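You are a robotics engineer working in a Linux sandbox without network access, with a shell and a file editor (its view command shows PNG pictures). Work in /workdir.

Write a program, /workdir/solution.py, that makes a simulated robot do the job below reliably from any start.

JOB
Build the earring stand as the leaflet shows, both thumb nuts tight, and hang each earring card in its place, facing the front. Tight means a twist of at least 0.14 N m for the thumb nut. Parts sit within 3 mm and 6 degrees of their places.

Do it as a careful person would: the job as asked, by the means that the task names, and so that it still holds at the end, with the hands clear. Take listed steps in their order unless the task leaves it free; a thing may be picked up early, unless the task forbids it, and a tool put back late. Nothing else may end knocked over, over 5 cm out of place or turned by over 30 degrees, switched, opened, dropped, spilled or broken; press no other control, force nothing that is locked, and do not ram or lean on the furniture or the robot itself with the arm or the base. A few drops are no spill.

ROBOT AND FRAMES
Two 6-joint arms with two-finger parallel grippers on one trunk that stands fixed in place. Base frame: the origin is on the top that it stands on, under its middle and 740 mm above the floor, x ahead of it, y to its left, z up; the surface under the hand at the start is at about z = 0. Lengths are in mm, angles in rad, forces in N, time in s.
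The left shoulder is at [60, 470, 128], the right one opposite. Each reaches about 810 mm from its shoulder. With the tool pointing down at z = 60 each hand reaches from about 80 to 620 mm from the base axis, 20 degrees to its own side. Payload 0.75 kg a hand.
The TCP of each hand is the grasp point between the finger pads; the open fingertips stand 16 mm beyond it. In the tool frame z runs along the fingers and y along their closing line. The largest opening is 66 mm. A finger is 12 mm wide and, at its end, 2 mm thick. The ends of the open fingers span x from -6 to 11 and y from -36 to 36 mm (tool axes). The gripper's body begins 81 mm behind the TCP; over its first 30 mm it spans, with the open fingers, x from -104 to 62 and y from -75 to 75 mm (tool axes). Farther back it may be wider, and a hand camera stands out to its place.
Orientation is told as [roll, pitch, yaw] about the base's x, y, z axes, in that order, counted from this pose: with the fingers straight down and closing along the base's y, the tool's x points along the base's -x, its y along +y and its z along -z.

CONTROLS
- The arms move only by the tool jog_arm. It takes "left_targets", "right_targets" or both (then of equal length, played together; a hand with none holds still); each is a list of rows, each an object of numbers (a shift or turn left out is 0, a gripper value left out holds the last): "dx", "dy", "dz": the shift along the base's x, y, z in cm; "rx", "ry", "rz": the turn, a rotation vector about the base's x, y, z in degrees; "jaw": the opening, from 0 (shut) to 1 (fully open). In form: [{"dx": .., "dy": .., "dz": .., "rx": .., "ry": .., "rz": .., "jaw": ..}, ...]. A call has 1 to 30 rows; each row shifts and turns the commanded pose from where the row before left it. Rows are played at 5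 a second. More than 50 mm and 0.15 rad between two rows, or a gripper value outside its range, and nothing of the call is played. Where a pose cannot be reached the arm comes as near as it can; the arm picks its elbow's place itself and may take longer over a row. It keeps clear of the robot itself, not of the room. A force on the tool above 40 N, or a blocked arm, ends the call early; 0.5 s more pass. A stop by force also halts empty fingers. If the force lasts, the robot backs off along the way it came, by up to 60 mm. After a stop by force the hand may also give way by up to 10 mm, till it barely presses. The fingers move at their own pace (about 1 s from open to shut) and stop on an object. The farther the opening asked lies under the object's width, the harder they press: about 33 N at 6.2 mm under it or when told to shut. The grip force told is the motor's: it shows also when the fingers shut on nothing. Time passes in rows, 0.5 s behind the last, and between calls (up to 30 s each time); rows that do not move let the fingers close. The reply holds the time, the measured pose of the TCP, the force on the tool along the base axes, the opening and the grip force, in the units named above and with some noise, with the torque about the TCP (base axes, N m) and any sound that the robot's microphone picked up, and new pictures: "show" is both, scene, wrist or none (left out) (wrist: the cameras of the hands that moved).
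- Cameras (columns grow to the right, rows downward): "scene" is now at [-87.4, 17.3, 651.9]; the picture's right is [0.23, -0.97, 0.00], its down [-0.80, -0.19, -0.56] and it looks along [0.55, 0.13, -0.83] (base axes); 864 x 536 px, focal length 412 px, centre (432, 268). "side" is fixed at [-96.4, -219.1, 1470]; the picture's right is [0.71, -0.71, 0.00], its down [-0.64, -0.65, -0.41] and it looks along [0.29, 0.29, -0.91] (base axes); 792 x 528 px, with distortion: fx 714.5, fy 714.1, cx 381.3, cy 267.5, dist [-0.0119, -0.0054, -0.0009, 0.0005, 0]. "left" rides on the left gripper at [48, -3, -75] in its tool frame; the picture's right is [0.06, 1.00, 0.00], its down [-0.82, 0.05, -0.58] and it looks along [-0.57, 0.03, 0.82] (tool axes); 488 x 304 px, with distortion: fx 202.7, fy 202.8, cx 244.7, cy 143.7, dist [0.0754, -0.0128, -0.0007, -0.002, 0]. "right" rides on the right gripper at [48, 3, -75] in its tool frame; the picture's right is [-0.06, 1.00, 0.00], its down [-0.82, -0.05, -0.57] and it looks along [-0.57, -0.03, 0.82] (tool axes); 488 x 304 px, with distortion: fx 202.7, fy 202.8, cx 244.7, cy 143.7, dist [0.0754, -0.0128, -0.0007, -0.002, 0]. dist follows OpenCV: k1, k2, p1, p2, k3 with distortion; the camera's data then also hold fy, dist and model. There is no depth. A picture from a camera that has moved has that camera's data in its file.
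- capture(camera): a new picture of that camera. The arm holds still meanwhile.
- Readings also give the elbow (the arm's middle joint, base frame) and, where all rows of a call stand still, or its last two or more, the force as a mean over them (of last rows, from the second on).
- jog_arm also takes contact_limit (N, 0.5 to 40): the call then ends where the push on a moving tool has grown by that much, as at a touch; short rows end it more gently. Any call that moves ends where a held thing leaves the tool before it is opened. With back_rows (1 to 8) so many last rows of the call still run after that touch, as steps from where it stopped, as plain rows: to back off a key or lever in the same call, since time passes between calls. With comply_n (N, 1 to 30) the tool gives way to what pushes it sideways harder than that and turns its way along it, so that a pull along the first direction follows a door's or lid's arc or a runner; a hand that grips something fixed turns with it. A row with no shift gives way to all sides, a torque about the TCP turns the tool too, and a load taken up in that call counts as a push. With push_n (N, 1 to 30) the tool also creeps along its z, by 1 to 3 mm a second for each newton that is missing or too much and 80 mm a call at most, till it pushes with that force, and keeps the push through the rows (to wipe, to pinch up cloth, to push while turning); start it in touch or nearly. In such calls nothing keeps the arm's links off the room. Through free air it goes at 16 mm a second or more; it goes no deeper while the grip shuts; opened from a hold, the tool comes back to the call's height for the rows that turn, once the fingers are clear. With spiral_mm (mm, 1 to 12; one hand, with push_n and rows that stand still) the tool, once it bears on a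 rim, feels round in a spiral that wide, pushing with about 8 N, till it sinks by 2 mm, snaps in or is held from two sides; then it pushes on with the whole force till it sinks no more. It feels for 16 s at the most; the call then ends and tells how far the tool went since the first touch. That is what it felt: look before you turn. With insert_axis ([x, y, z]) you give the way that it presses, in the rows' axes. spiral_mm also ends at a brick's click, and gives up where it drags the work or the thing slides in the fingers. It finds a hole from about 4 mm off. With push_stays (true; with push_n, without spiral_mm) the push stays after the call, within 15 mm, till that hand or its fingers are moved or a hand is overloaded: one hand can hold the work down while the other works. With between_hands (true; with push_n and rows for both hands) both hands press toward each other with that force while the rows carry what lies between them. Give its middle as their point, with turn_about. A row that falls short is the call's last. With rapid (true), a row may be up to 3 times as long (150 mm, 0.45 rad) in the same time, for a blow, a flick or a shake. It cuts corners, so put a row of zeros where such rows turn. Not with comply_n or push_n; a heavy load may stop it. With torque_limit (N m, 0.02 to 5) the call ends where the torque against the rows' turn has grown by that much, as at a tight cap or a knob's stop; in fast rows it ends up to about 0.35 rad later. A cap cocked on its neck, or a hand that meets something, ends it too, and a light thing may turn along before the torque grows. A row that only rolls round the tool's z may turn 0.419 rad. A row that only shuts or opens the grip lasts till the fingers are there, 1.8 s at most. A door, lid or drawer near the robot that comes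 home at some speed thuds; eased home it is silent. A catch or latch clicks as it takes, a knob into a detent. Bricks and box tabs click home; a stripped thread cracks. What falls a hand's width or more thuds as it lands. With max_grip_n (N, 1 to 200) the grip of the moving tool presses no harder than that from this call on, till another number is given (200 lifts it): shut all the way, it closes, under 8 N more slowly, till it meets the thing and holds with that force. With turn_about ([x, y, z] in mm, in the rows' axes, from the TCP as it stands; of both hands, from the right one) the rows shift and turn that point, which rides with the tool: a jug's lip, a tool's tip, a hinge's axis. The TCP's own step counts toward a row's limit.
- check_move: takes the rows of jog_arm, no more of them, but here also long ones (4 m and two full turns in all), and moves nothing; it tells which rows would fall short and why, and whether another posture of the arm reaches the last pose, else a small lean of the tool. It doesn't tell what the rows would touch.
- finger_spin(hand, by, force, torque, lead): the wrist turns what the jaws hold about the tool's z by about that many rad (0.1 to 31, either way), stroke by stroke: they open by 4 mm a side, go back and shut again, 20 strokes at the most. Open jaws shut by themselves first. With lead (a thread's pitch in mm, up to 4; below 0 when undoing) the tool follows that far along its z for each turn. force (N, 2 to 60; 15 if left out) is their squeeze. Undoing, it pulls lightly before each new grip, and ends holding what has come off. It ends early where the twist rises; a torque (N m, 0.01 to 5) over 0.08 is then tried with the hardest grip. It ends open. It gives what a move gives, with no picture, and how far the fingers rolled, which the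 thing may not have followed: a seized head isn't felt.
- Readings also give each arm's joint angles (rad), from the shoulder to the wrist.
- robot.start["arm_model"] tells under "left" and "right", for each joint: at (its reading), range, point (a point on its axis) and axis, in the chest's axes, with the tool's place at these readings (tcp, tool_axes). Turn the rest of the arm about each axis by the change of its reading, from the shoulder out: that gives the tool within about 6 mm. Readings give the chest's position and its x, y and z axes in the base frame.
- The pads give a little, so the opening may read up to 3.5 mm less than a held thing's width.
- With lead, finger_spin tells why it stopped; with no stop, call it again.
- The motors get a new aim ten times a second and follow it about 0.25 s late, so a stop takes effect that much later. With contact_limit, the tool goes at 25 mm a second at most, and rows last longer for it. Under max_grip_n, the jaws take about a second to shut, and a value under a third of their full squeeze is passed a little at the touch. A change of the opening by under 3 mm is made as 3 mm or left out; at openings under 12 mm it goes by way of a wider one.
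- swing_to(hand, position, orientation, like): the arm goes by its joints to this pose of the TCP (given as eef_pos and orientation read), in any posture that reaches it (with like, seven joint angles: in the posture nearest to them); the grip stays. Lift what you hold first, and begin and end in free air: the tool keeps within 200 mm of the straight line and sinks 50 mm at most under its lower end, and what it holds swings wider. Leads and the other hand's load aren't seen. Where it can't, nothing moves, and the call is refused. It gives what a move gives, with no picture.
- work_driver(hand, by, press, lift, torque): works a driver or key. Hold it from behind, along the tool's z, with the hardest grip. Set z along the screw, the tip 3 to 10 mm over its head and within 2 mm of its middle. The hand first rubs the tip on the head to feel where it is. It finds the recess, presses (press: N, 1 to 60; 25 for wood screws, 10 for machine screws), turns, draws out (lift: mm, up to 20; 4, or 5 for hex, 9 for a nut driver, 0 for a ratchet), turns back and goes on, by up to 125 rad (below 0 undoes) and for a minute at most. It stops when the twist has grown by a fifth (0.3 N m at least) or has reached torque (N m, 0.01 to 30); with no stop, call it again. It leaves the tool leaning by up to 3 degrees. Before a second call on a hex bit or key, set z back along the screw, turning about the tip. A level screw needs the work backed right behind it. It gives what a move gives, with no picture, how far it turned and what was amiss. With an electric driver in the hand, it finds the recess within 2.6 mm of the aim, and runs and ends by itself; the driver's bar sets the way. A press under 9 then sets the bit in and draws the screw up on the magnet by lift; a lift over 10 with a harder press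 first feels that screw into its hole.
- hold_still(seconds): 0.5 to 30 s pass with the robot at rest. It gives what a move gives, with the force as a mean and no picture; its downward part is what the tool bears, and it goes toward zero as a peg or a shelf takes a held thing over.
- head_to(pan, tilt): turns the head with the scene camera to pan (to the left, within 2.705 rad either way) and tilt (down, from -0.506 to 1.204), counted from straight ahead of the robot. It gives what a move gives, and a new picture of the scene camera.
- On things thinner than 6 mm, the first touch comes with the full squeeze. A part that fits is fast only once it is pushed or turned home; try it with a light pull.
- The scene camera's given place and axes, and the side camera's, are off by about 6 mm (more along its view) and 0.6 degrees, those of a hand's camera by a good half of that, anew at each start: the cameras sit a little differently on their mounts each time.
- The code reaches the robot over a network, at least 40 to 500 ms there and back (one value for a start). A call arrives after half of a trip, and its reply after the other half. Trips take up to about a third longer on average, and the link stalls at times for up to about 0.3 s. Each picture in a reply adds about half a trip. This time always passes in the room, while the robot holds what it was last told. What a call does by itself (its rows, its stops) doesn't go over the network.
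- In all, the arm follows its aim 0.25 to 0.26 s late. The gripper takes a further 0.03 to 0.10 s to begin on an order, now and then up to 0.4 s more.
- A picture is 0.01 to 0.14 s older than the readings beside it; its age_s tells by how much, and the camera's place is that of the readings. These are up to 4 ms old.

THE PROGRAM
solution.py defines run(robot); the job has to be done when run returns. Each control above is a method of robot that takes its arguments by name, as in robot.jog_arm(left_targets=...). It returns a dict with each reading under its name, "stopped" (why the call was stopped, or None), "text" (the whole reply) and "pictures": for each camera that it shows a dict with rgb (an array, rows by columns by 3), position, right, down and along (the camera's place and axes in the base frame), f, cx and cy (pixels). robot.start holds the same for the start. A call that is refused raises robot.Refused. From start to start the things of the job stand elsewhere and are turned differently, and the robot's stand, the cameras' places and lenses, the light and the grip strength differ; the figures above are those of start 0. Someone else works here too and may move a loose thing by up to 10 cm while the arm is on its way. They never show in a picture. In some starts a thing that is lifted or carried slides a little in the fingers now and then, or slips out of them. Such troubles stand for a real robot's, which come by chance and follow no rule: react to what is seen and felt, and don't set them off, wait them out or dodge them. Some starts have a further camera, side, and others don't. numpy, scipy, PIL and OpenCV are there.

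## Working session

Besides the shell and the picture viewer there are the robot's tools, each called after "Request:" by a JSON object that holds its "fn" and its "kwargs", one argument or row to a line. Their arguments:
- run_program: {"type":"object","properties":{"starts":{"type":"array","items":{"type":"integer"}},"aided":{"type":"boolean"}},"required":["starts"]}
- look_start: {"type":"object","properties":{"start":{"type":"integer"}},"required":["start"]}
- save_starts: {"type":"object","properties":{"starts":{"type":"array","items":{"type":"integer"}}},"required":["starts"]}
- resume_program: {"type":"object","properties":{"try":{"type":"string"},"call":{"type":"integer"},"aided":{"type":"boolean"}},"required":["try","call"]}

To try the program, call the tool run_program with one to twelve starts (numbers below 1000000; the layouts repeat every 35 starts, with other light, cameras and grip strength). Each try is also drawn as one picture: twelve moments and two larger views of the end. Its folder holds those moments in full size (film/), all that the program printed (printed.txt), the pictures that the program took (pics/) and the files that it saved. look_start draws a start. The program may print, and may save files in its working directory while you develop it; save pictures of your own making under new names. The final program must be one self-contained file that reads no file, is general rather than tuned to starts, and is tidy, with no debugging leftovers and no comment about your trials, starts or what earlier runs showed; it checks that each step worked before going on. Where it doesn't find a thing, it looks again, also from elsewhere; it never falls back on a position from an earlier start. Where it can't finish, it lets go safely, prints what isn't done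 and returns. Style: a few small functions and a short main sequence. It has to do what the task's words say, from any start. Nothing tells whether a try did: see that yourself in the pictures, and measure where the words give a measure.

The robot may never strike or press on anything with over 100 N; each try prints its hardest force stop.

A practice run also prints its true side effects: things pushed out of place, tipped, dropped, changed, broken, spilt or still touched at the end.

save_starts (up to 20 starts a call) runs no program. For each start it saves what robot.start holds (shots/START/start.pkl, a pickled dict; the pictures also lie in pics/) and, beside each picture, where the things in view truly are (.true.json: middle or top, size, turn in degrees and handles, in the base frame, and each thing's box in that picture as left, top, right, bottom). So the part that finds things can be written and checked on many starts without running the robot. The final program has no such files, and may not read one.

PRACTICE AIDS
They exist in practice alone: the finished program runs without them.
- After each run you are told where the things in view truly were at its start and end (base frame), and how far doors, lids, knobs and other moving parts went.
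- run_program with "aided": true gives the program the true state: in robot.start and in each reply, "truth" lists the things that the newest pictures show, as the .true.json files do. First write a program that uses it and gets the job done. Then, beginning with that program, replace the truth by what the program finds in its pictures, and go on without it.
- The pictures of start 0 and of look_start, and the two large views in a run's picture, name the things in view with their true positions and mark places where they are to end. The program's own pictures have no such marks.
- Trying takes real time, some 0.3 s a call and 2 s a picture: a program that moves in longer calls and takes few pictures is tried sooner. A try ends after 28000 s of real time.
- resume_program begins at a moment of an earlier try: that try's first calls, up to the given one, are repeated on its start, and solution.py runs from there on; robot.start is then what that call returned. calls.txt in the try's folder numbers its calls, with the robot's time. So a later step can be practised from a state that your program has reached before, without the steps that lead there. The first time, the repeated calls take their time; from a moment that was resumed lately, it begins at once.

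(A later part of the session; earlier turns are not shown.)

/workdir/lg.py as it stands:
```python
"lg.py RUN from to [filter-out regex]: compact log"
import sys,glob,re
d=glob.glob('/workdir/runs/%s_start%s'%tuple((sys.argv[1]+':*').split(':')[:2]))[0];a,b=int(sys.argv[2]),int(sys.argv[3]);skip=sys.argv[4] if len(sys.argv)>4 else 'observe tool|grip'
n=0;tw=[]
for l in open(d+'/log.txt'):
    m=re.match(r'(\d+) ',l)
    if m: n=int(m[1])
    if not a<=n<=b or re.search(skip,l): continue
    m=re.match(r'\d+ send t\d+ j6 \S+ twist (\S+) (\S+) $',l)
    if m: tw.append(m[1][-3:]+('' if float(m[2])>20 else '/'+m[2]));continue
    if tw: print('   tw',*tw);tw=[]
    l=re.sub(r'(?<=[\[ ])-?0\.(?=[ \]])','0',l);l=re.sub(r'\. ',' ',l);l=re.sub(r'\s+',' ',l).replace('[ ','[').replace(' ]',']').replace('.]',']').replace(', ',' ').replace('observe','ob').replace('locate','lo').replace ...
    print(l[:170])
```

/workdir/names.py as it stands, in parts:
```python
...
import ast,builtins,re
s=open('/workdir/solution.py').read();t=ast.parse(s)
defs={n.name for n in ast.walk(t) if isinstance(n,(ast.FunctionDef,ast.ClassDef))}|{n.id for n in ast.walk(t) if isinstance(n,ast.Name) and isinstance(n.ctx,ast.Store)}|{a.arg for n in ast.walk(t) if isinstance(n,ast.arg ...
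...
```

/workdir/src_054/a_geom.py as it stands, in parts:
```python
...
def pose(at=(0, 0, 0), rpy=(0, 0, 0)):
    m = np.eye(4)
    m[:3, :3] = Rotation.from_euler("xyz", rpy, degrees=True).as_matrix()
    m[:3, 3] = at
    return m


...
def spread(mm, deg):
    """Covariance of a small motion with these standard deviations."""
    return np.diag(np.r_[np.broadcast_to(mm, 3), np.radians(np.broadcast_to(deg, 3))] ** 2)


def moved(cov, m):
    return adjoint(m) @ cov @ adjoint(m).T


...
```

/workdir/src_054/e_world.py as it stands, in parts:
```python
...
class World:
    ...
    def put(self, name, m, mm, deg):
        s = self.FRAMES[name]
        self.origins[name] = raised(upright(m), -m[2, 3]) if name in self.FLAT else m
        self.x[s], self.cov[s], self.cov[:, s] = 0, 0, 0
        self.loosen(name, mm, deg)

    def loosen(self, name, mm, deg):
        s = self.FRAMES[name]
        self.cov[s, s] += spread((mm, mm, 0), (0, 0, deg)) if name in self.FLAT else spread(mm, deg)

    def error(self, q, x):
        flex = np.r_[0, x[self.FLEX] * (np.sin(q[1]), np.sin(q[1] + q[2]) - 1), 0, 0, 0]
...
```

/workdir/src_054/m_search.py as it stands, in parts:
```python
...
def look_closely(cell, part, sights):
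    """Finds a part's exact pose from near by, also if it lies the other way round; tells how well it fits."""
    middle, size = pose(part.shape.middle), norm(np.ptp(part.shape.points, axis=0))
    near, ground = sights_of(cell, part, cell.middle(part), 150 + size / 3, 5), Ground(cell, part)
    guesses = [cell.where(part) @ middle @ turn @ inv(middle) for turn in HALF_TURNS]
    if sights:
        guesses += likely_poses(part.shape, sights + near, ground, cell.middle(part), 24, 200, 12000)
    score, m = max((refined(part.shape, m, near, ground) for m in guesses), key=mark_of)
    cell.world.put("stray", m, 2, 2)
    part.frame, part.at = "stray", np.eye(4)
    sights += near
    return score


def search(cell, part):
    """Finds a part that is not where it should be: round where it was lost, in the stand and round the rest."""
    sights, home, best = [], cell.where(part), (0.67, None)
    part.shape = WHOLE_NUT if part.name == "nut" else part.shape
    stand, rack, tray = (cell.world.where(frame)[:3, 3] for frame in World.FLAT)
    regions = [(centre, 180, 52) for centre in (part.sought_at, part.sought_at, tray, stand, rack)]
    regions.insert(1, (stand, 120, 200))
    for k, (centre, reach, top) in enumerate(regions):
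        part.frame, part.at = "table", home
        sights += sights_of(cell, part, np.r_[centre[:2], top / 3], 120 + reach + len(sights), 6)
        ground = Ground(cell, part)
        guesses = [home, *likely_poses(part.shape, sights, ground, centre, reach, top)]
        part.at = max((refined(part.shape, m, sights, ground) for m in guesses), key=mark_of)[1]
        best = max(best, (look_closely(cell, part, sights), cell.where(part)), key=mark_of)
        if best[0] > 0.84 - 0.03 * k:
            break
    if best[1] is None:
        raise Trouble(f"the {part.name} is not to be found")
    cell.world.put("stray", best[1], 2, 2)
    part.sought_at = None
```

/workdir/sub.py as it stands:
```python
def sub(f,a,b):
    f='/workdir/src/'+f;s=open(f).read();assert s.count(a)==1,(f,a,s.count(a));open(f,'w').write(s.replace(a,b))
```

```bash
cd /workdir && python3 - <<'EOF'
import sys; sys.path.insert(0,'/workdir')
from sub import sub
sub('e_world.py','''        self.x[s], self.cov[s], self.cov[:, s] = 0, 0, 0
        self.loosen(name, mm, deg)

    def loosen(self, name, mm, deg):
        s = self.FRAMES[name]
        self.cov[s, s] += spread((mm, mm, 0), (0, 0, deg)) if name in self.FLAT else spread(mm, deg)
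''','''        self.x[s], self.cov[s], self.cov[:, s] = 0, 0, 0
        self.cov[s, s] = spread((mm, mm, 0), (0, 0, deg)) if name in self.FLAT else spread(mm, deg)

    def loosen(self, name, mm, deg):
        """Allows for a frame having slid and turned on the level."""
        s, m = self.FRAMES[name], self.origins[name]
        self.cov[s, s] += moved(spread((mm, mm, 0), (0, 0, deg)), inv(m) @ pose(m[:3, 3]))
''')
sub('m_search.py','''    cell.world.put("stray", m, 2, 2)
''','''    cell.world.put("stray", m, 1.2, 2)
''')
sub('m_search.py','cell.world.put("stray", best[1], 2, 2)','cell.world.put("stray", best[1], 1.2, 2)')
EOF
grep -n "loosen" src/*.py; python3 build.py && python3 names.py; ./sol.sh ""
```

```text
src/e_world.py:23:    def loosen(self, name, mm, deg):
src/f_cell.py:99:            world.loosen(frame, mm, mm * 0.4)
undefined set()
unused ['__add__']
2358 lines; long: 0
```

Request:
{"fn": "run_program", "kwargs": {
  "starts": [1,2,4,7,9,12,13,16,17,29,34,80],
  "aided": true
}}

```text
start 1: the program ran to its end; ended at 1690 s after 782 calls; force stops 0; side effects: es card00 is still touched; picture: runs/055_start1/film.png
truly, at the start (base frame, mm): earring stand base middle [415.0, 194.0, 18.0], turned -87.0 degrees; stepped side middle [405.0, 494.0, 84.0], turned -88.0 degrees; stepped side middle [406.0, 454.0, 84.0], turned -88.0 degrees; card rail middle [403.0, 340.0, 32.0], turned 2.0 degrees; card rail middle [402.0, 366.0, 32.0], turned 2.0 degrees; card rail middle [401.0, 392.0, 32.0], turned 2.0 degrees; stall sign middle [400.0, 418.0, 45.0], turned 2.0 degrees; earring card middle [418.0, -23.0, 31.0], turned -81.0 degrees; earring card middle [354.0, 23.0, 31.0], turned -81.0 degrees; earring card middle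 [482.0, -70.0, 31.0], turned -81.0 degrees; earring card middle [371.0, -87.0, 31.0], turned -81.0 degrees; earring card middle [409.0, 32.0, 31.0], turned -81.0 degrees; earring card middle [473.0, -15.0, 31.0], turned -81.0 degrees; earring card middle [426.0, -79.0, 31.0], turned -81.0 degrees; earring card middle [362.0, -32.0, 31.0], turned -81.0 degrees; earring card middle [465.0, 40.0, 31.0], turned -81.0 degrees
truly, at the end (base frame, mm): earring stand base middle [408.0, 197.0, 18.0], turned -87.0 degrees; stepped side middle [405.0, 282.0, 84.0], turned -87.0 degrees; stepped side middle [415.0, 112.0, 84.0], turned -86.0 degrees; card rail middle [384.0, 196.0, 74.0], turned 94.0 degrees; card rail middle [422.0, 198.0, 102.0], turned -86.0 degrees; card rail middle [460.0, 200.0, 130.0], turned -86.0 degrees; stall sign middle [486.0, 202.0, 171.0], turned -87.0 degrees; earring card middle [238.0, 49.0, 250.0], turned 72.0 degrees; earring card middle [456.0, 252.0, 117.0], turned -86.0 degrees; earring card middle [242.0, -81.0, 31.0], turned -89.0 degrees; earring card middle [418.0, 250.0, 89.0], turned -86.0 degrees; earring card middle [421.0, 198.0, 89.0], turned -86.0 degrees; earring card middle [425.0, 145.0, 89.0], turned -86.0 degrees; earring card middle [463.0, 149.0, 117.0], turned -86.0 degrees; earring card middle [459.0, 200.0, 117.0], turned -86.0 degrees; earring card middle [241.0, 28.0, 31.0], turned -89.0 degrees
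['20: 10 (left hand): the held thing left the too', '20:the pink card is not where it was', '20:the pink card is not where it was', '20:the pink card is not where it was', '20:the pink card is not where it was', '20:the pink card is not where it was', 'FAILED 20@781', 'side 0.6/0 rail 0.3/0 sign 0.9/0 card 47.8/2']

start 2: the program ran to its end; ended at 2088 s after 826 calls; force stops 0; side effects: none; picture: runs/055_start2/film.png
truly, at the start (base frame, mm): earring stand base middle [225.0, 195.0, 18.0], turned -177.0 degrees; stepped side middle [381.0, 511.0, 84.0], turned -94.0 degrees; stepped side middle [379.0, 471.0, 84.0], turned -94.0 degrees; card rail middle [364.0, 358.0, 32.0], turned -4.0 degrees; card rail middle [365.0, 384.0, 32.0], turned -4.0 degrees; card rail middle [367.0, 410.0, 32.0], turned -4.0 degrees; stall sign middle [369.0, 435.0, 45.0], turned -4.0 degrees; earring card middle [436.0, 23.0, 31.0], turned -92.0 degrees; earring card middle [381.0, 80.0, 31.0], turned -92.0 degrees; earring card middle [490.0, -35.0, 31.0], turned -92.0 degrees; earring card middle [378.0, -32.0, 31.0], turned -92.0 degrees; earring card middle [437.0, 79.0, 31.0], turned -92.0 degrees; earring card middle [492.0, 21.0, 31.0], turned -92.0 degrees; earring card middle [434.0, -33.0, 31.0], turned -92.0 degrees; earring card middle [380.0, 24.0, 31.0], turned -92.0 degrees; earring card middle [493.0, 77.0, 31.0], turned -92.0 degrees
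truly, at the end (base frame, mm): earring stand base middle [221.0, 203.0, 18.0], turned -178.0 degrees; stepped side middle [306.0, 205.0, 84.0], turned -178.0 degrees; stepped side middle [136.0, 197.0, 84.0], turned -177.0 degrees; card rail middle [220.0, 227.0, 74.0], turned 3.0 degrees; card rail middle [222.0, 189.0, 102.0], turned 3.0 degrees; card rail middle [223.0, 151.0, 130.0], turned 3.0 degrees; stall sign middle [225.0, 125.0, 171.0], turned 2.0 degrees; earring card middle [272.0, 229.0, 61.0], turned -177.0 degrees; earring card middle [277.0, 154.0, 117.0], turned -177.0 degrees; earring card middle [247.0, 181.0, 21.0], turned 140.0 degrees; earring card middle [274.0, 192.0, 89.0], turned -177.0 degrees; earring card middle [222.0, 190.0, 89.0], turned -177.0 degrees; earring card middle [169.0, 187.0, 89.0], turned -177.0 degrees; earring card middle [170.0, 149.0, 117.0], turned -177.0 degrees; earring card middle [223.0, 152.0, 117.0], turned -177.0 degrees; earring card middle [220.0, 227.0, 61.0], turned -177.0 degrees
['22: 14 (left hand): the held thing left the too', '22:the pink lies where it cannot be gripped', '22:the pink lies where it cannot be gripped', '22:the pink lies where it cannot be gripped', '22:the pink lies where it cannot be gripped', '22:the pink lies where it cannot be gripped', 'FAILED 22@825', 'side 1.0/0 rail 0.5/6 sign 1.3/0 card 47.8/6']

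start 4: the program ran to its end; ended at 1560 s after 694 calls; force stops 0; side effects: none; picture: runs/055_start4/film.png
truly, at the start (base frame, mm): earring stand base middle [404.0, 213.0, 18.0], turned -92.0 degrees; stepped side middle [360.0, 515.0, 84.0], turned -89.0 degrees; stepped side middle [361.0, 475.0, 84.0], turned -89.0 degrees; card rail middle [355.0, 361.0, 32.0], turned 1.0 degrees; card rail middle [355.0, 387.0, 32.0], turned 1.0 degrees; card rail middle [354.0, 413.0, 32.0], turned 1.0 degrees; stall sign middle [354.0, 439.0, 45.0], turned 1.0 degrees; earring card middle [435.0, -19.0, 31.0], turned -93.0 degrees; earring card middle [382.0, 39.0, 31.0], turned -93.0 degrees; earring card middle [489.0, -78.0, 31.0], turned -93.0 degrees; earring card middle [377.0, -73.0, 31.0], turned -93.0 degrees; earring card middle [438.0, 36.0, 31.0], turned -93.0 degrees; earring card middle [491.0, -22.0, 31.0], turned -93.0 degrees; earring card middle [433.0, -75.0, 31.0], turned -93.0 degrees; earring card middle [379.0, -17.0, 31.0], turned -93.0 degrees; earring card middle [494.0, 34.0, 31.0], turned -93.0 degrees
truly, at the end (base frame, mm): earring stand base middle [404.0, 215.0, 18.0], turned -93.0 degrees; stepped side middle [412.0, 300.0, 84.0], turned -94.0 degrees; stepped side middle [401.0, 130.0, 84.0], turned -93.0 degrees; card rail middle [380.0, 216.0, 74.0], turned -93.0 degrees; card rail middle [418.0, 214.0, 102.0], turned -93.0 degrees; card rail middle [456.0, 212.0, 130.0], turned -93.0 degrees; stall sign middle [482.0, 211.0, 171.0], turned -93.0 degrees; earring card middle [383.0, 269.0, 61.0], turned -93.0 degrees; earring card middle [459.0, 263.0, 117.0], turned -93.0 degrees; earring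 card middle [377.0, 165.0, 61.0], turned -93.0 degrees; earring card middle [421.0, 265.0, 89.0], turned -93.0 degrees; earring card middle [418.0, 215.0, 89.0], turned -93.0 degrees; earring card middle [415.0, 163.0, 89.0], turned -93.0 degrees; earring card middle [452.0, 160.0, 117.0], turned -93.0 degrees; earring card middle [456.0, 211.0, 117.0], turned -93.0 degrees; earring card middle [380.0, 215.0, 61.0], turned -93.0 degrees
['9: 4 (left hand): the held thing left the tool', 'DONE', 'side 1.6/0 rail 0.3/0 sign 0.1/0 card 1.5/3']

start 7: the program ran to its end; ended at 1241 s after 623 calls; force stops 0; side effects: none; picture: runs/055_start7/film.png
truly, at the start (base frame, mm): earring stand base middle [387.0, 196.0, 18.0], turned -87.0 degrees; stepped side middle [389.0, 507.0, 84.0], turned -86.0 degrees; stepped side middle [392.0, 467.0, 84.0], turned -86.0 degrees; card rail middle [391.0, 353.0, 32.0], turned 4.0 degrees; card rail middle [390.0, 379.0, 32.0], turned 4.0 degrees; card rail middle [388.0, 405.0, 32.0], turned 4.0 degrees; stall sign middle [386.0, 431.0, 45.0], turned 4.0 degrees; earring card middle [432.0, -20.0, 31.0], turned -87.0 degrees; earring card middle [373.0, 33.0, 31.0], turned -87.0 degrees; earring card middle [491.0, -73.0, 31.0], turned -87.0 degrees; earring card middle [379.0, -79.0, 31.0], turned -87.0 degrees; earring card middle [429.0, 36.0, 31.0], turned -87.0 degrees; earring card middle [488.0, -17.0, 31.0], turned -87.0 degrees; earring card middle [435.0, -76.0, 31.0], turned -87.0 degrees; earring card middle [376.0, -23.0, 31.0], turned -87.0 degrees; earring card middle [485.0, 39.0, 31.0], turned -87.0 degrees
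truly, at the end (base frame, mm): earring stand base middle [383.0, 194.0, 18.0], turned -87.0 degrees; stepped side middle [381.0, 280.0, 84.0], turned -87.0 degrees; stepped side middle [389.0, 109.0, 84.0], turned -87.0 degrees; card rail middle [359.0, 193.0, 74.0], turned -88.0 degrees; card rail middle [397.0, 195.0, 102.0], turned -88.0 degrees; card rail middle [435.0, 197.0, 130.0], turned -88.0 degrees; stall sign middle [461.0, 198.0, 171.0], turned -88.0 degrees; earring card middle [356.0, 246.0, 61.0], turned -88.0 degrees; earring card middle [432.0, 249.0, 117.0], turned -88.0 degrees; earring card middle [361.0, 141.0, 61.0], turned -88.0 degrees; earring card middle [395.0, 248.0, 89.0], turned -88.0 degrees; earring card middle [397.0, 195.0, 89.0], turned -88.0 degrees; earring card middle [399.0, 144.0, 89.0], turned -88.0 degrees; earring card middle [437.0, 145.0, 117.0], turned -88.0 degrees; earring card middle [435.0, 197.0, 117.0], turned -88.0 degrees; earring card middle [358.0, 193.0, 61.0], turned -88.0 degrees
['DONE', 'side 1.1/0 rail 0.3/0 sign 0.1/0 card 1.8/3']

start 9: the program ran to its end; ended at 1521 s after 727 calls; force stops 0; side effects: none; picture: runs/055_start9/film.png
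truly, at the start (base frame, mm): earring stand base middle [375.0, 185.0, 18.0], turned -89.0 degrees; stepped side middle [416.0, 496.0, 84.0], turned -92.0 degrees; stepped side middle [414.0, 456.0, 84.0], turned -92.0 degrees; card rail middle [403.0, 342.0, 32.0], turned -2.0 degrees; card rail middle [404.0, 368.0, 32.0], turned -2.0 degrees; card rail middle [405.0, 394.0, 32.0], turned -2.0 degrees; stall sign middle [405.0, 420.0, 45.0], turned -2.0 degrees; earring card middle [434.0, -33.0, 31.0], turned -85.0 degrees; earring card middle [374.0, 18.0, 31.0], turned -85.0 degrees; earring card middle [494.0, -85.0, 31.0], turned -85.0 degrees; earring card middle [383.0, -94.0, 31.0], turned -85.0 degrees; earring card middle [429.0, 22.0, 31.0], turned -85.0 degrees; earring card middle [490.0, -29.0, 31.0], turned -85.0 degrees; earring card middle [439.0, -89.0, 31.0], turned -85.0 degrees; earring card middle [378.0, -38.0, 31.0], turned -85.0 degrees; earring card middle [485.0, 27.0, 31.0], turned -85.0 degrees
truly, at the end (base frame, mm): earring stand base middle [367.0, 185.0, 18.0], turned -88.0 degrees; stepped side middle [365.0, 269.0, 84.0], turned -87.0 degrees; stepped side middle [372.0, 99.0, 84.0], turned -88.0 degrees; card rail middle [342.0, 183.0, 74.0], turned 92.0 degrees; card rail middle [380.0, 185.0, 102.0], turned -88.0 degrees; card rail middle [418.0, 186.0, 130.0], turned -88.0 degrees; stall sign middle [444.0, 187.0, 171.0], turned -88.0 degrees; earring card middle [340.0, 234.0, 61.0], turned -88.0 degrees; earring card middle [416.0, 237.0, 117.0], turned -88.0 degrees; earring card middle [344.0, 130.0, 61.0], turned -88.0 degrees; earring card middle [378.0, 237.0, 89.0], turned -88.0 degrees; earring card middle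 [380.0, 185.0, 89.0], turned -88.0 degrees; earring card middle [382.0, 134.0, 89.0], turned -88.0 degrees; earring card middle [420.0, 133.0, 117.0], turned -88.0 degrees; earring card middle [418.0, 188.0, 117.0], turned -88.0 degrees; earring card middle [342.0, 183.0, 61.0], turned -88.0 degrees
['16: 8 (left hand): the held thing left the tool', 'DONE', 'side 1.4/0 rail 1.5/0 sign 1.2/0 card 2.2/2']

start 12: the program ran to its end; ended at 5716 s after 1760 calls; force stops 0; side effects: none; picture: runs/055_start12/film.png
truly, at the start (base frame, mm): earring stand base middle [381.0, 253.0, 18.0], turned -81.0 degrees; stepped side middle [308.0, 568.0, 84.0], turned -93.0 degrees; stepped side middle [306.0, 528.0, 84.0], turned -93.0 degrees; card rail middle [293.0, 415.0, 32.0], turned -3.0 degrees; card rail middle [294.0, 441.0, 32.0], turned -3.0 degrees; card rail middle [295.0, 467.0, 32.0], turned -3.0 degrees; stall sign middle [296.0, 493.0, 45.0], turned -3.0 degrees; earring card middle [417.0, 13.0, 31.0], turned -95.0 degrees; earring card middle [366.0, 73.0, 31.0], turned -95.0 degrees; earring card middle [469.0, -47.0, 31.0], turned -95.0 degrees; earring card middle [357.0, -38.0, 31.0], turned -95.0 degrees; earring card middle [422.0, 69.0, 31.0], turned -95.0 degrees; earring card middle [473.0, 8.0, 31.0], turned -95.0 degrees; earring card middle [413.0, -43.0, 31.0], turned -95.0 degrees; earring card middle [361.0, 17.0, 31.0], turned -95.0 degrees; earring card middle [478.0, 64.0, 31.0], turned -95.0 degrees
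truly, at the end (base frame, mm): earring stand base middle [381.0, 252.0, 18.0], turned -78.0 degrees; stepped side middle [365.0, 335.0, 84.0], turned -78.0 degrees; stepped side middle [401.0, 169.0, 84.0], turned -78.0 degrees; card rail middle [358.0, 247.0, 74.0], turned -78.0 degrees; card rail middle [300.0, 436.0, 32.0], turned 1.0 degrees; card rail middle [300.0, 462.0, 32.0], turned 1.0 degrees; stall sign middle [335.0, 489.0, 45.0], turned 1.0 degrees; earring card middle [280.0, 24.0, 31.0], turned -95.0 degrees; earring card middle [353.0, 266.0, 61.0], turned -78.0 degrees; earring card middle [331.0, -34.0, 31.0], turned -95.0 degrees; earring card middle [218.0, -28.0, 31.0], turned -95.0 degrees; earring card middle [284.0, 80.0, 31.0], turned -95.0 degrees; earring card middle [334.0, 20.0, 31.0], turned -95.0 degrees; earring card middle [384.0, 193.0, 21.0], turned -76.0 degrees; earring card middle [362.0, 227.0, 61.0], turned -78.0 degrees; earring card middle [340.0, 74.0, 31.0], turned -95.0 degrees
['11:the black card is not where it was', '11:the black card is not where it was', '11:the black lies where it cannot be gripped', '11:the cream card is not where it was', '11:the cream card is not where it was', '11:the rail is not where it was', '11:the rail is not where it was', '11:the black is not to be found', '11: 9 (left hand): the held thing left the tool', '11:the rail is not where it was', '11:the rail is not where it was', '11:the black lies where it cannot be gripped', 'FAILED 11@1759', 'side 0.6/0 rail 94.0/0 sign 282.1/0 card 99.8/2']

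start 13: the program ran to its end; ended at 1272 s after 627 calls; force stops 0; side effects: none; picture: runs/055_start13/film.png
truly, at the start (base frame, mm): earring stand base middle [190.0, 166.0, 18.0], turned 101.0 degrees; stepped side middle [380.0, 512.0, 84.0], turned -81.0 degrees; stepped side middle [386.0, 472.0, 84.0], turned -81.0 degrees; card rail middle [395.0, 358.0, 32.0], turned 9.0 degrees; card rail middle [391.0, 384.0, 32.0], turned 9.0 degrees; card rail middle [387.0, 410.0, 32.0], turned 9.0 degrees; stall sign middle [383.0, 435.0, 45.0], turned 9.0 degrees; earring card middle [414.0, 57.0, 31.0], turned -101.0 degrees; earring card middle [370.0, 123.0, 31.0], turned -101.0 degrees; earring card middle [458.0, -9.0, 31.0], turned -101.0 degrees; earring card middle [348.0, 13.0, 31.0], turned -101.0 degrees; earring card middle [425.0, 112.0, 31.0], turned -101.0 degrees; earring card middle [469.0, 46.0, 31.0], turned -101.0 degrees; earring card middle [403.0, 2.0, 31.0], turned -101.0 degrees; earring card middle [359.0, 68.0, 31.0], turned -101.0 degrees; earring card middle [480.0, 101.0, 31.0], turned -101.0 degrees
truly, at the end (base frame, mm): earring stand base middle [184.0, 175.0, 18.0], turned 104.0 degrees; stepped side middle [203.0, 92.0, 84.0], turned 105.0 degrees; stepped side middle [160.0, 256.0, 84.0], turned 104.0 degrees; card rail middle [207.0, 181.0, 74.0], turned -75.0 degrees; card rail middle [170.0, 171.0, 102.0], turned -75.0 degrees; card rail middle [134.0, 161.0, 130.0], turned -75.0 degrees; stall sign middle [108.0, 155.0, 171.0], turned -76.0 degrees; earring card middle [221.0, 130.0, 61.0], turned 105.0 degrees; earring card middle [147.0, 111.0, 117.0], turned 105.0 degrees;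 earring card middle [195.0, 230.0, 61.0], turned 105.0 degrees; earring card middle [183.0, 121.0, 89.0], turned 105.0 degrees; earring card middle [170.0, 170.0, 89.0], turned 105.0 degrees; earring card middle [157.0, 221.0, 89.0], turned 105.0 degrees; earring card middle [121.0, 213.0, 117.0], turned 105.0 degrees; earring card middle [134.0, 162.0, 117.0], turned 105.0 degrees; earring card middle [207.0, 181.0, 61.0], turned 105.0 degrees
['6:the rail does not go into its notches', 'DONE', 'side 1.8/0 rail 1.5/0 sign 1.2/0 card 2.0/1']

start 16: the program ran to its end; ended at 1413 s after 657 calls; force stops 0; side effects: none; picture: runs/055_start16/film.png
truly, at the start (base frame, mm): earring stand base middle [389.0, 194.0, 18.0], turned 17.0 degrees; stepped side middle [363.0, 514.0, 84.0], turned -92.0 degrees; stepped side middle [362.0, 474.0, 84.0], turned -92.0 degrees; card rail middle [351.0, 360.0, 32.0], turned -2.0 degrees; card rail middle [351.0, 386.0, 32.0], turned -2.0 degrees; card rail middle [352.0, 412.0, 32.0], turned -2.0 degrees; stall sign middle [353.0, 438.0, 45.0], turned -2.0 degrees; earring card middle [416.0, -39.0, 31.0], turned -96.0 degrees; earring card middle [366.0, 23.0, 31.0], turned -96.0 degrees; earring card middle [465.0, -101.0, 31.0], turned -96.0 degrees; earring card middle [354.0, -88.0, 31.0], turned -96.0 degrees; earring card middle [422.0, 17.0, 31.0], turned -96.0 degrees; earring card middle [472.0, -45.0, 31.0], turned -96.0 degrees; earring card middle [410.0, -95.0, 31.0], turned -96.0 degrees; earring card middle [360.0, -33.0, 31.0], turned -96.0 degrees; earring card middle [478.0, 11.0, 31.0], turned -96.0 degrees
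truly, at the end (base frame, mm): earring stand base middle [393.0, 200.0, 18.0], turned 17.0 degrees; stepped side middle [312.0, 177.0, 84.0], turned 17.0 degrees; stepped side middle [474.0, 227.0, 84.0], turned 17.0 degrees; card rail middle [401.0, 177.0, 74.0], turned -163.0 degrees; card rail middle [390.0, 213.0, 102.0], turned 17.0 degrees; card rail middle [379.0, 249.0, 130.0], turned 17.0 degrees; stall sign middle [371.0, 275.0, 171.0], turned 17.0 degrees; earring card middle [352.0, 161.0, 61.0], turned 17.0 degrees; earring card middle [330.0, 234.0, 117.0], turned 17.0 degrees; earring card middle [449.0, 191.0, 61.0], turned 17.0 degrees; earring card middle [340.0, 197.0, 89.0], turned 17.0 degrees; earring card middle [389.0, 213.0, 89.0], turned 17.0 degrees; earring card middle [438.0, 228.0, 89.0], turned 17.0 degrees; earring card middle [427.0, 264.0, 117.0], turned 17.0 degrees; earring card middle [378.0, 249.0, 117.0], turned 17.0 degrees; earring card middle [402.0, 177.0, 61.0], turned 17.0 degrees
['DONE', 'side 0.9/0 rail 1.4/0 sign 0.9/0 card 1.9/1']

start 17: the program ran to its end; ended at 1380 s after 685 calls; force stops 0; side effects: none; picture: runs/055_start17/film.png
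truly, at the start (base frame, mm): earring stand base middle [354.0, 229.0, 18.0], turned -91.0 degrees; stepped side middle [285.0, 542.0, 84.0], turned -95.0 degrees; stepped side middle [281.0, 502.0, 84.0], turned -95.0 degrees; card rail middle [263.0, 389.0, 32.0], turned -5.0 degrees; card rail middle [266.0, 415.0, 32.0], turned -5.0 degrees; card rail middle [268.0, 441.0, 32.0], turned -5.0 degrees; stall sign middle [270.0, 467.0, 45.0], turned -5.0 degrees; earring card middle [381.0, 5.0, 31.0], turned -91.0 degrees; earring card middle [326.0, 63.0, 31.0], turned -91.0 degrees; earring card middle [436.0, -52.0, 31.0], turned -91.0 degrees; earring card middle [324.0, -49.0, 31.0], turned -91.0 degrees; earring card middle [382.0, 61.0, 31.0], turned -91.0 degrees; earring card middle [437.0, 4.0, 31.0], turned -91.0 degrees; earring card middle [380.0, -51.0, 31.0], turned -91.0 degrees; earring card middle [325.0, 7.0, 31.0], turned -91.0 degrees; earring card middle [438.0, 60.0, 31.0], turned -91.0 degrees
truly, at the end (base frame, mm): earring stand base middle [358.0, 224.0, 18.0], turned -90.0 degrees; stepped side middle [360.0, 309.0, 84.0], turned -89.0 degrees; stepped side middle [362.0, 139.0, 84.0], turned -89.0 degrees; card rail middle [335.0, 224.0, 74.0], turned -89.0 degrees; card rail middle [372.0, 225.0, 102.0], turned -89.0 degrees; card rail middle [410.0, 224.0, 130.0], turned -89.0 degrees; stall sign middle [436.0, 226.0, 171.0], turned -89.0 degrees; earring card middle [334.0, 276.0, 61.0], turned -89.0 degrees; earring card middle [409.0, 276.0, 117.0], turned -89.0 degrees; earring card middle [335.0, 171.0, 61.0], turned -89.0 degrees; earring card middle [371.0, 275.0, 89.0], turned -89.0 degrees; earring card middle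 [372.0, 224.0, 89.0], turned -89.0 degrees; earring card middle [373.0, 172.0, 89.0], turned -89.0 degrees; earring card middle [411.0, 173.0, 117.0], turned -89.0 degrees; earring card middle [410.0, 223.0, 117.0], turned -89.0 degrees; earring card middle [334.0, 222.0, 61.0], turned -89.0 degrees
['DONE', 'side 2.0/0 rail 1.0/0 sign 2.0/0 card 2.1/2']

start 29: the program ran to its end; ended at 1389 s after 740 calls; force stops 0; side effects: none; picture: runs/055_start29/film.png
truly, at the start (base frame, mm): earring stand base middle [222.0, 176.0, 18.0], turned -172.0 degrees; stepped side middle [279.0, 501.0, 84.0], turned -91.0 degrees; stepped side middle [278.0, 461.0, 84.0], turned -91.0 degrees; card rail middle [268.0, 347.0, 32.0], turned -1.0 degrees; card rail middle [269.0, 373.0, 32.0], turned -1.0 degrees; card rail middle [269.0, 399.0, 32.0], turned -1.0 degrees; stall sign middle [269.0, 425.0, 45.0], turned -1.0 degrees; earring card middle [388.0, -45.0, 31.0], turned -85.0 degrees; earring card middle [328.0, 6.0, 31.0], turned -85.0 degrees; earring card middle [449.0, -97.0, 31.0], turned -85.0 degrees; earring card middle [337.0, -106.0, 31.0], turned -85.0 degrees; earring card middle [384.0, 10.0, 31.0], turned -85.0 degrees; earring card middle [444.0, -41.0, 31.0], turned -85.0 degrees; earring card middle [393.0, -101.0, 31.0], turned -85.0 degrees; earring card middle [333.0, -50.0, 31.0], turned -85.0 degrees; earring card middle [440.0, 15.0, 31.0], turned -85.0 degrees
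truly, at the end (base frame, mm): earring stand base middle [216.0, 183.0, 18.0], turned -173.0 degrees; stepped side middle [302.0, 192.0, 84.0], turned -173.0 degrees; stepped side middle [132.0, 170.0, 84.0], turned -173.0 degrees; card rail middle [214.0, 207.0, 74.0], turned 7.0 degrees; card rail middle [218.0, 169.0, 102.0], turned 7.0 degrees; card rail middle [223.0, 132.0, 130.0], turned 7.0 degrees; stall sign middle [227.0, 105.0, 171.0], turned 7.0 degrees; earring card middle [266.0, 214.0, 61.0], turned -173.0 degrees; earring card middle [276.0, 139.0, 117.0], turned -173.0 degrees; earring card middle [162.0, 201.0, 61.0], turned -173.0 degrees; earring card middle [271.0, 176.0, 89.0], turned -173.0 degrees; earring card middle [218.0, 170.0, 89.0], turned -173.0 degrees; earring card middle [166.0, 163.0, 89.0], turned -173.0 degrees; earring card middle [170.0, 125.0, 117.0], turned -173.0 degrees; earring card middle [224.0, 132.0, 117.0], turned -173.0 degrees; earring card middle [214.0, 207.0, 61.0], turned -173.0 degrees
['DONE', 'side 1.5/0 rail 0.9/0 sign 1.6/0 card 2.3/1']

start 34: the program ran to its end; ended at 1298 s after 652 calls; force stops 0; side effects: none; picture: runs/055_start34/film.png
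truly, at the start (base frame, mm): earring stand base middle [197.0, 148.0, 18.0], turned 83.0 degrees; stepped side middle [416.0, 504.0, 84.0], turned -89.0 degrees; stepped side middle [417.0, 464.0, 84.0], turned -89.0 degrees; card rail middle [412.0, 350.0, 32.0], turned 1.0 degrees; card rail middle [411.0, 376.0, 32.0], turned 1.0 degrees; card rail middle [411.0, 402.0, 32.0], turned 1.0 degrees; stall sign middle [410.0, 428.0, 45.0], turned 1.0 degrees; earring card middle [430.0, 12.0, 31.0], turned -89.0 degrees; earring card middle [373.0, 67.0, 31.0], turned -89.0 degrees; earring card middle [487.0, -43.0, 31.0], turned -89.0 degrees; earring card middle [375.0, -45.0, 31.0], turned -89.0 degrees; earring card middle [429.0, 68.0, 31.0], turned -89.0 degrees; earring card middle [486.0, 13.0, 31.0], turned -89.0 degrees; earring card middle [431.0, -44.0, 31.0], turned -89.0 degrees; earring card middle [374.0, 11.0, 31.0], turned -89.0 degrees; earring card middle [485.0, 69.0, 31.0], turned -89.0 degrees
truly, at the end (base frame, mm): earring stand base middle [191.0, 160.0, 18.0], turned 85.0 degrees; stepped side middle [182.0, 76.0, 84.0], turned 85.0 degrees; stepped side middle [198.0, 245.0, 84.0], turned 85.0 degrees; card rail middle [216.0, 158.0, 74.0], turned -95.0 degrees; card rail middle [178.0, 162.0, 102.0], turned -95.0 degrees; card rail middle [140.0, 165.0, 130.0], turned -95.0 degrees; stall sign middle [114.0, 167.0, 171.0], turned -95.0 degrees; earring card middle [211.0, 106.0, 61.0], turned 85.0 degrees; earring card middle [135.0, 114.0, 117.0], turned 85.0 degrees; earring card middle [221.0, 209.0, 61.0], turned 85.0 degrees; earring card middle [173.0, 110.0, 89.0], turned 85.0 degrees; earring card middle [178.0, 161.0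, 89.0], turned 85.0 degrees; earring card middle [183.0, 214.0, 89.0], turned 85.0 degrees; earring card middle [145.0, 217.0, 117.0], turned 85.0 degrees; earring card middle [140.0, 167.0, 117.0], turned 85.0 degrees; earring card middle [216.0, 157.0, 61.0], turned 85.0 degrees
['DONE', 'side 1.6/0 rail 1.2/0 sign 0.7/0 card 2.5/1']

start 80: the program ran to its end; ended at 1873 s after 809 calls; force stops 0; side effects: none; picture: runs/055_start80/film.png
truly, at the start (base frame, mm): earring stand base middle [353.0, 189.0, 18.0], turned -169.0 degrees; stepped side middle [287.0, 510.0, 84.0], turned -83.0 degrees; stepped side middle [292.0, 470.0, 84.0], turned -83.0 degrees; card rail middle [299.0, 356.0, 32.0], turned 7.0 degrees; card rail middle [296.0, 382.0, 32.0], turned 7.0 degrees; card rail middle [292.0, 407.0, 32.0], turned 7.0 degrees; stall sign middle [289.0, 433.0, 45.0], turned 7.0 degrees; earring card middle [411.0, -39.0, 31.0], turned -96.0 degrees; earring card middle [361.0, 23.0, 31.0], turned -96.0 degrees; earring card middle [461.0, -100.0, 31.0], turned -96.0 degrees; earring card middle [350.0, -89.0, 31.0], turned -96.0 degrees; earring card middle [416.0, 17.0, 31.0], turned -96.0 degrees; earring card middle [467.0, -44.0, 31.0], turned -96.0 degrees; earring card middle [405.0, -94.0, 31.0], turned -96.0 degrees; earring card middle [355.0, -33.0, 31.0], turned -96.0 degrees; earring card middle [472.0, 12.0, 31.0], turned -96.0 degrees
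truly, at the end (base frame, mm): earring stand base middle [345.0, 187.0, 18.0], turned -167.0 degrees; stepped side middle [428.0, 205.0, 84.0], turned -167.0 degrees; stepped side middle [262.0, 165.0, 84.0], turned -167.0 degrees; card rail middle [339.0, 211.0, 74.0], turned 14.0 degrees; card rail middle [348.0, 174.0, 102.0], turned 14.0 degrees; card rail middle [357.0, 137.0, 130.0], turned 14.0 degrees; stall sign middle [363.0, 111.0, 171.0], turned 14.0 degrees; earring card middle [389.0, 223.0, 61.0], turned -166.0 degrees; earring card middle [406.0, 149.0, 117.0], turned -166.0 degrees; earring card middle [287.0, 198.0, 61.0], turned -166.0 degrees; earring card middle [397.0, 186.0, 89.0], turned -166.0 degrees; earring card middle [346.0, 174.0, 89.0], turned -166.0 degrees; earring card middle [297.0, 162.0, 89.0], turned -166.0 degrees; earring card middle [305.0, 124.0, 117.0], turned -166.0 degrees; earring card middle [356.0, 137.0, 117.0], turned -166.0 degrees; earring card middle [338.0, 211.0, 61.0], turned -166.0 degrees
['3: 4 (left hand): the held thing left the tool', 'DONE', 'side 1.1/0 rail 0.9/0 sign 0.5/0 card 2.2/1']
```

```bash
cd /workdir; python3 lg.py 055:1 690 735 'rows' | cut -c1-150 | grep -v ' r[0-9]* \[' | tail -22; echo ======; grep -E "PLAN|MOVE |HOLD|NEAR|Trouble|STEP 1[01]" runs/055_start12/log.txt | sed -E 's/\[[-0-9., ]{40,}\]//; s/array//g' | cut -c1-200
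```

```text
721 ob tray 0.61 [0.3 0.3 -0.1] [0 0 0.1] 
723 ob stand 0.61 [-1 -0.2 0.7] [0 0.1 0.1] 
723 ob rack 0.58 [0.2 1.1 0] [0 0 0.2] 
723 ob tray 0.60 [0.3 0.4 -0.6] [0.1 0 0.1] 
723 NEAR pink 5 [1.13 0.5 0.53 0.79] [242 49 252] tilt 1 TRUE (array([5. -0. 0]) 1) 
725 ob stray 0.46 [-0.6 0.6 1.3] [-0.5 -0.8 0.5] 
725 card pink stray False [0 0 0 0 0 0] 
725 Trouble: the pink card is not where it was 
727 grip (0,) 0.9 27.6 
727 FAR [] 
729 ob stand 0.59 [-0.4 -0.1 -0.1] [-0.1 0.1 0.2] 
729 ob rack 0.93 [-0.2 -0.3 0] [0 0 0] 
729 ob tray 0.63 [0 -0.2 1] [0 -0.1 0] 
731 ob stand 0.00 [0 0 0] [0 0 0] 
731 ob rack 0.00 [0 0 0] [0 0 0] 
731 ob tray 0.76 [0 0.5 1.1] [0.1 -0.2 0.2] 
733 ob stand 0.65 [0.2 0.8 1.3] [0.3 -0.2 0.1] 
733 ob rack 0.00 [0 0 0] [0 0 0] 
733 ob tray 0.75 [-0.1 0.1 0] [0 0 0] 
735 ob stand 0.58 [-0.3 0.3 0.8] [0.1 0 0.1] 
735 ob rack 0.73 [0.3 0.8 0] [0 0 0.1] 
735 ob tray 0.63 [0.1 0.1 -0.1] [0 0 0] 
======
465 STEP 10 fit_card
482 STEP 11 fit_card
520 Trouble: the black card is not where it was
534 Trouble: the black card is not where it was
569 NEAR black 5  [378. 195.  20.] tilt 87 TRUE (([ 1.,  7., -1.]), 85)
593 NEAR black 5  [377. 195.  21.] tilt 84 TRUE (([-0.,  7.,  0.]), 85)
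617 NEAR black 5  [377. 195.  21.] tilt 86 TRUE (([0., 7., 0.]), 85)
617 PLAN for black at [ 62. -10.  21.] z [ 0.1 -1.   0.1] y [0.1 0.1 1. ]
617 Trouble: the black lies where it cannot be gripped
652 NEAR black 5  [377. 195.  22.] tilt 86 TRUE (([0., 7., 1.]), 85)
676 NEAR black 5  [377. 194.  24.] tilt 89 TRUE (([-0.,  6.,  3.]), 85)
700 NEAR black 5  [377. 195.  26.] tilt 89 TRUE (([-0.,  7.,  5.]), 85)
700 PLAN for black at [ 62. -11.  26.] z [ 0.1 -1.   0. ] y [-0.1  0.   1. ]
700 PLAN [('black', 52, 'stand', [-20.0, -24.0, 84.0]), ('cream', 52, 'stand', [20.0, -24.0, 84.0]), ('sign', 78, 'rack', [36.0, -8.0, 22.0]), ('rail', 52, 'rack', [62.0, -8.0, 22.0])] None ('pick', 5
700 MOVE black stand [-20. -24.  84.]
730 MOVE cream stand [ 20. -24.  84.]
732 Trouble: the cream card is not where it was
746 Trouble: the cream card is not where it was
781 NEAR cream 5  [432. 269. 121.] tilt 6 TRUE (([0., 8., 0.]), 5)
796 MOVE sign rack [36. -8. 22.]
833 MOVE rail rack [62. -8. 22.]
835 Trouble: the rail is not where it was
849 Trouble: the rail is not where it was
884 NEAR rail 5  [430. 269. 134.] tilt 3 TRUE (([-2.,  8., -0.]), 3)
930 NEAR black 5  [376. 192.  24.] tilt 87 TRUE (([-1.,  4.,  3.]), 85)
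954 NEAR black 5  [376. 194.  23.] tilt 87 TRUE (([-1.,  6.,  2.]), 85)
978 NEAR black 5  [377. 194.  25.] tilt 91 TRUE (([-0.,  6.,  4.]), 85)
1002 NEAR black 5  [377. 192.  20.] tilt 85 TRUE (([ 0.,  4., -1.]), 85)
1026 NEAR black 5  [376. 193.  23.] tilt 87 TRUE (([-1.,  5.,  2.]), 85)
1050 NEAR black 5  [376. 194.  23.] tilt 86 TRUE (([-1.,  6.,  2.]), 85)
1050 Trouble: the black is not to be found
1085 NEAR black 5  [377. 192.  22.] tilt 87 TRUE (([-0.,  4.,  1.]), 85)
1109 NEAR black 5  [376. 194.  24.] tilt 85 TRUE (([-1.,  6.,  3.]), 85)
1133 NEAR black 5  [376. 192.  24.] tilt 86 TRUE (([-1.,  4.,  3.]), 85)
1157 NEAR black 5  [377. 194.  25.] tilt 90 TRUE (([-0.,  6.,  4.]), 85)
1181 NEAR black 5  [376. 192.  24.] tilt 85 TRUE (([-1.,  4.,  3.]), 85)
1205 NEAR black 5  [377. 194.  24.] tilt 86 TRUE (([-0.,  6.,  3.]), 85)
1205 PLAN for black at [ 62. -12.  24.] z [ 0.1 -1.   0.1] y [-0.1  0.1  1. ]
1205 PLAN [('rail', 14, 'rack', [88.0, -8.0, 22.0])] None ('pick', 50) 4s
1205 MOVE rail rack [88. -8. 22.]
1249 NEAR black 5  [377. 194.  24.] tilt 88 TRUE (([-0.,  6.,  3.]), 85)
1273 NEAR black 5  [377. 194.  23.] tilt 87 TRUE (([0., 6., 2.]), 85)
1297 NEAR black 5  [377. 194.  24.] tilt 86 TRUE (([-0.,  6.,  3.]), 85)
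1321 NEAR black 5  [377. 194.  24.] tilt 87 TRUE (([0., 6., 3.]), 85)
1321 PLAN for black at [ 62. -11.  23.] z [ 0.1 -1.   0.1] y [-0.   0.1  1. ]
1321 PLAN [] None ('pick', 50) 2s
1321 HOLD 50 [-10.  -3. -23.] 4 18.053722590542524 (np.float64(0.10000042688682313), -90)
1329 Trouble: a move was cut short: stopped in row 9 (left hand): the held thing left the tool; the commanded pose is now the measured one
1337 MOVE rail stand [ 0. 14. 92.]
1357 MOVE rail stand [  0.  52. 120.]
1378 MOVE sign stand [  0.  78. 148.]
1398 MOVE cream stand [  0.  52. 140.]
1428 MOVE black stand [-52.  52. 140.]
1456 NEAR black 0  [-22.  14.  24.] tilt 121 TRUE (([-240.,   42.,   -7.]), 2)
1480 NEAR black 5  [386. 199.  20.] tilt 86 TRUE (([ 1.,  6., -1.]), 85)
1480 PLAN for black at [58. -8. 20.] z [ 0.  -1.   0.1] y [-0.   0.1  1. ]
1480 PLAN [('black', 52, 'stand', [-20.0, -24.0, 84.0]), ('cream', 52, 'stand', [20.0, -24.0, 84.0]), ('sign', 78, 'rack', [36.0, -8.0, 22.0]), ('rail', 52, 'rack', [62.0, -8.0, 22.0]), ('rail', 14, '
1480 MOVE black stand [-20. -24.  84.]
1496 MOVE cream stand [ 20. -24.  84.]
1511 MOVE sign rack [36. -8. 22.]
1530 MOVE rail rack [62. -8. 22.]
1532 Trouble: the rail is not where it was
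1546 Trouble: the rail is not where it was
1581 NEAR rail 5  [434. 268. 134.] tilt 3 TRUE (([-1.,  6.,  0.]), 3)
1608 MOVE rail rack [88. -8. 22.]
1650 NEAR black 5  [384. 196.  25.] tilt 90 TRUE (([0., 3., 4.]), 85)
1674 NEAR black 5  [384. 196.  26.] tilt 90 TRUE (([0., 3., 5.]), 85)
1698 NEAR black 5  [384. 197.  24.] tilt 86 TRUE (([0., 4., 3.]), 85)
1722 NEAR black 5  [385. 197.  26.] tilt 90 TRUE (([1., 4., 5.]), 85)
1746 NEAR black 5  [385. 194.  23.] tilt 85 TRUE (([1., 1., 2.]), 85)
1759 NEAR black 0  [102. 390.  15.] tilt 92 TRUE (([-251.,  124.,  -46.]), 1)
1759 PLAN for black at [ 59. -10.  24.] z [ 0.  -1.   0.1] y [0.  0.1 1. ]
1759 Trouble: the black lies where it cannot be gripped
```

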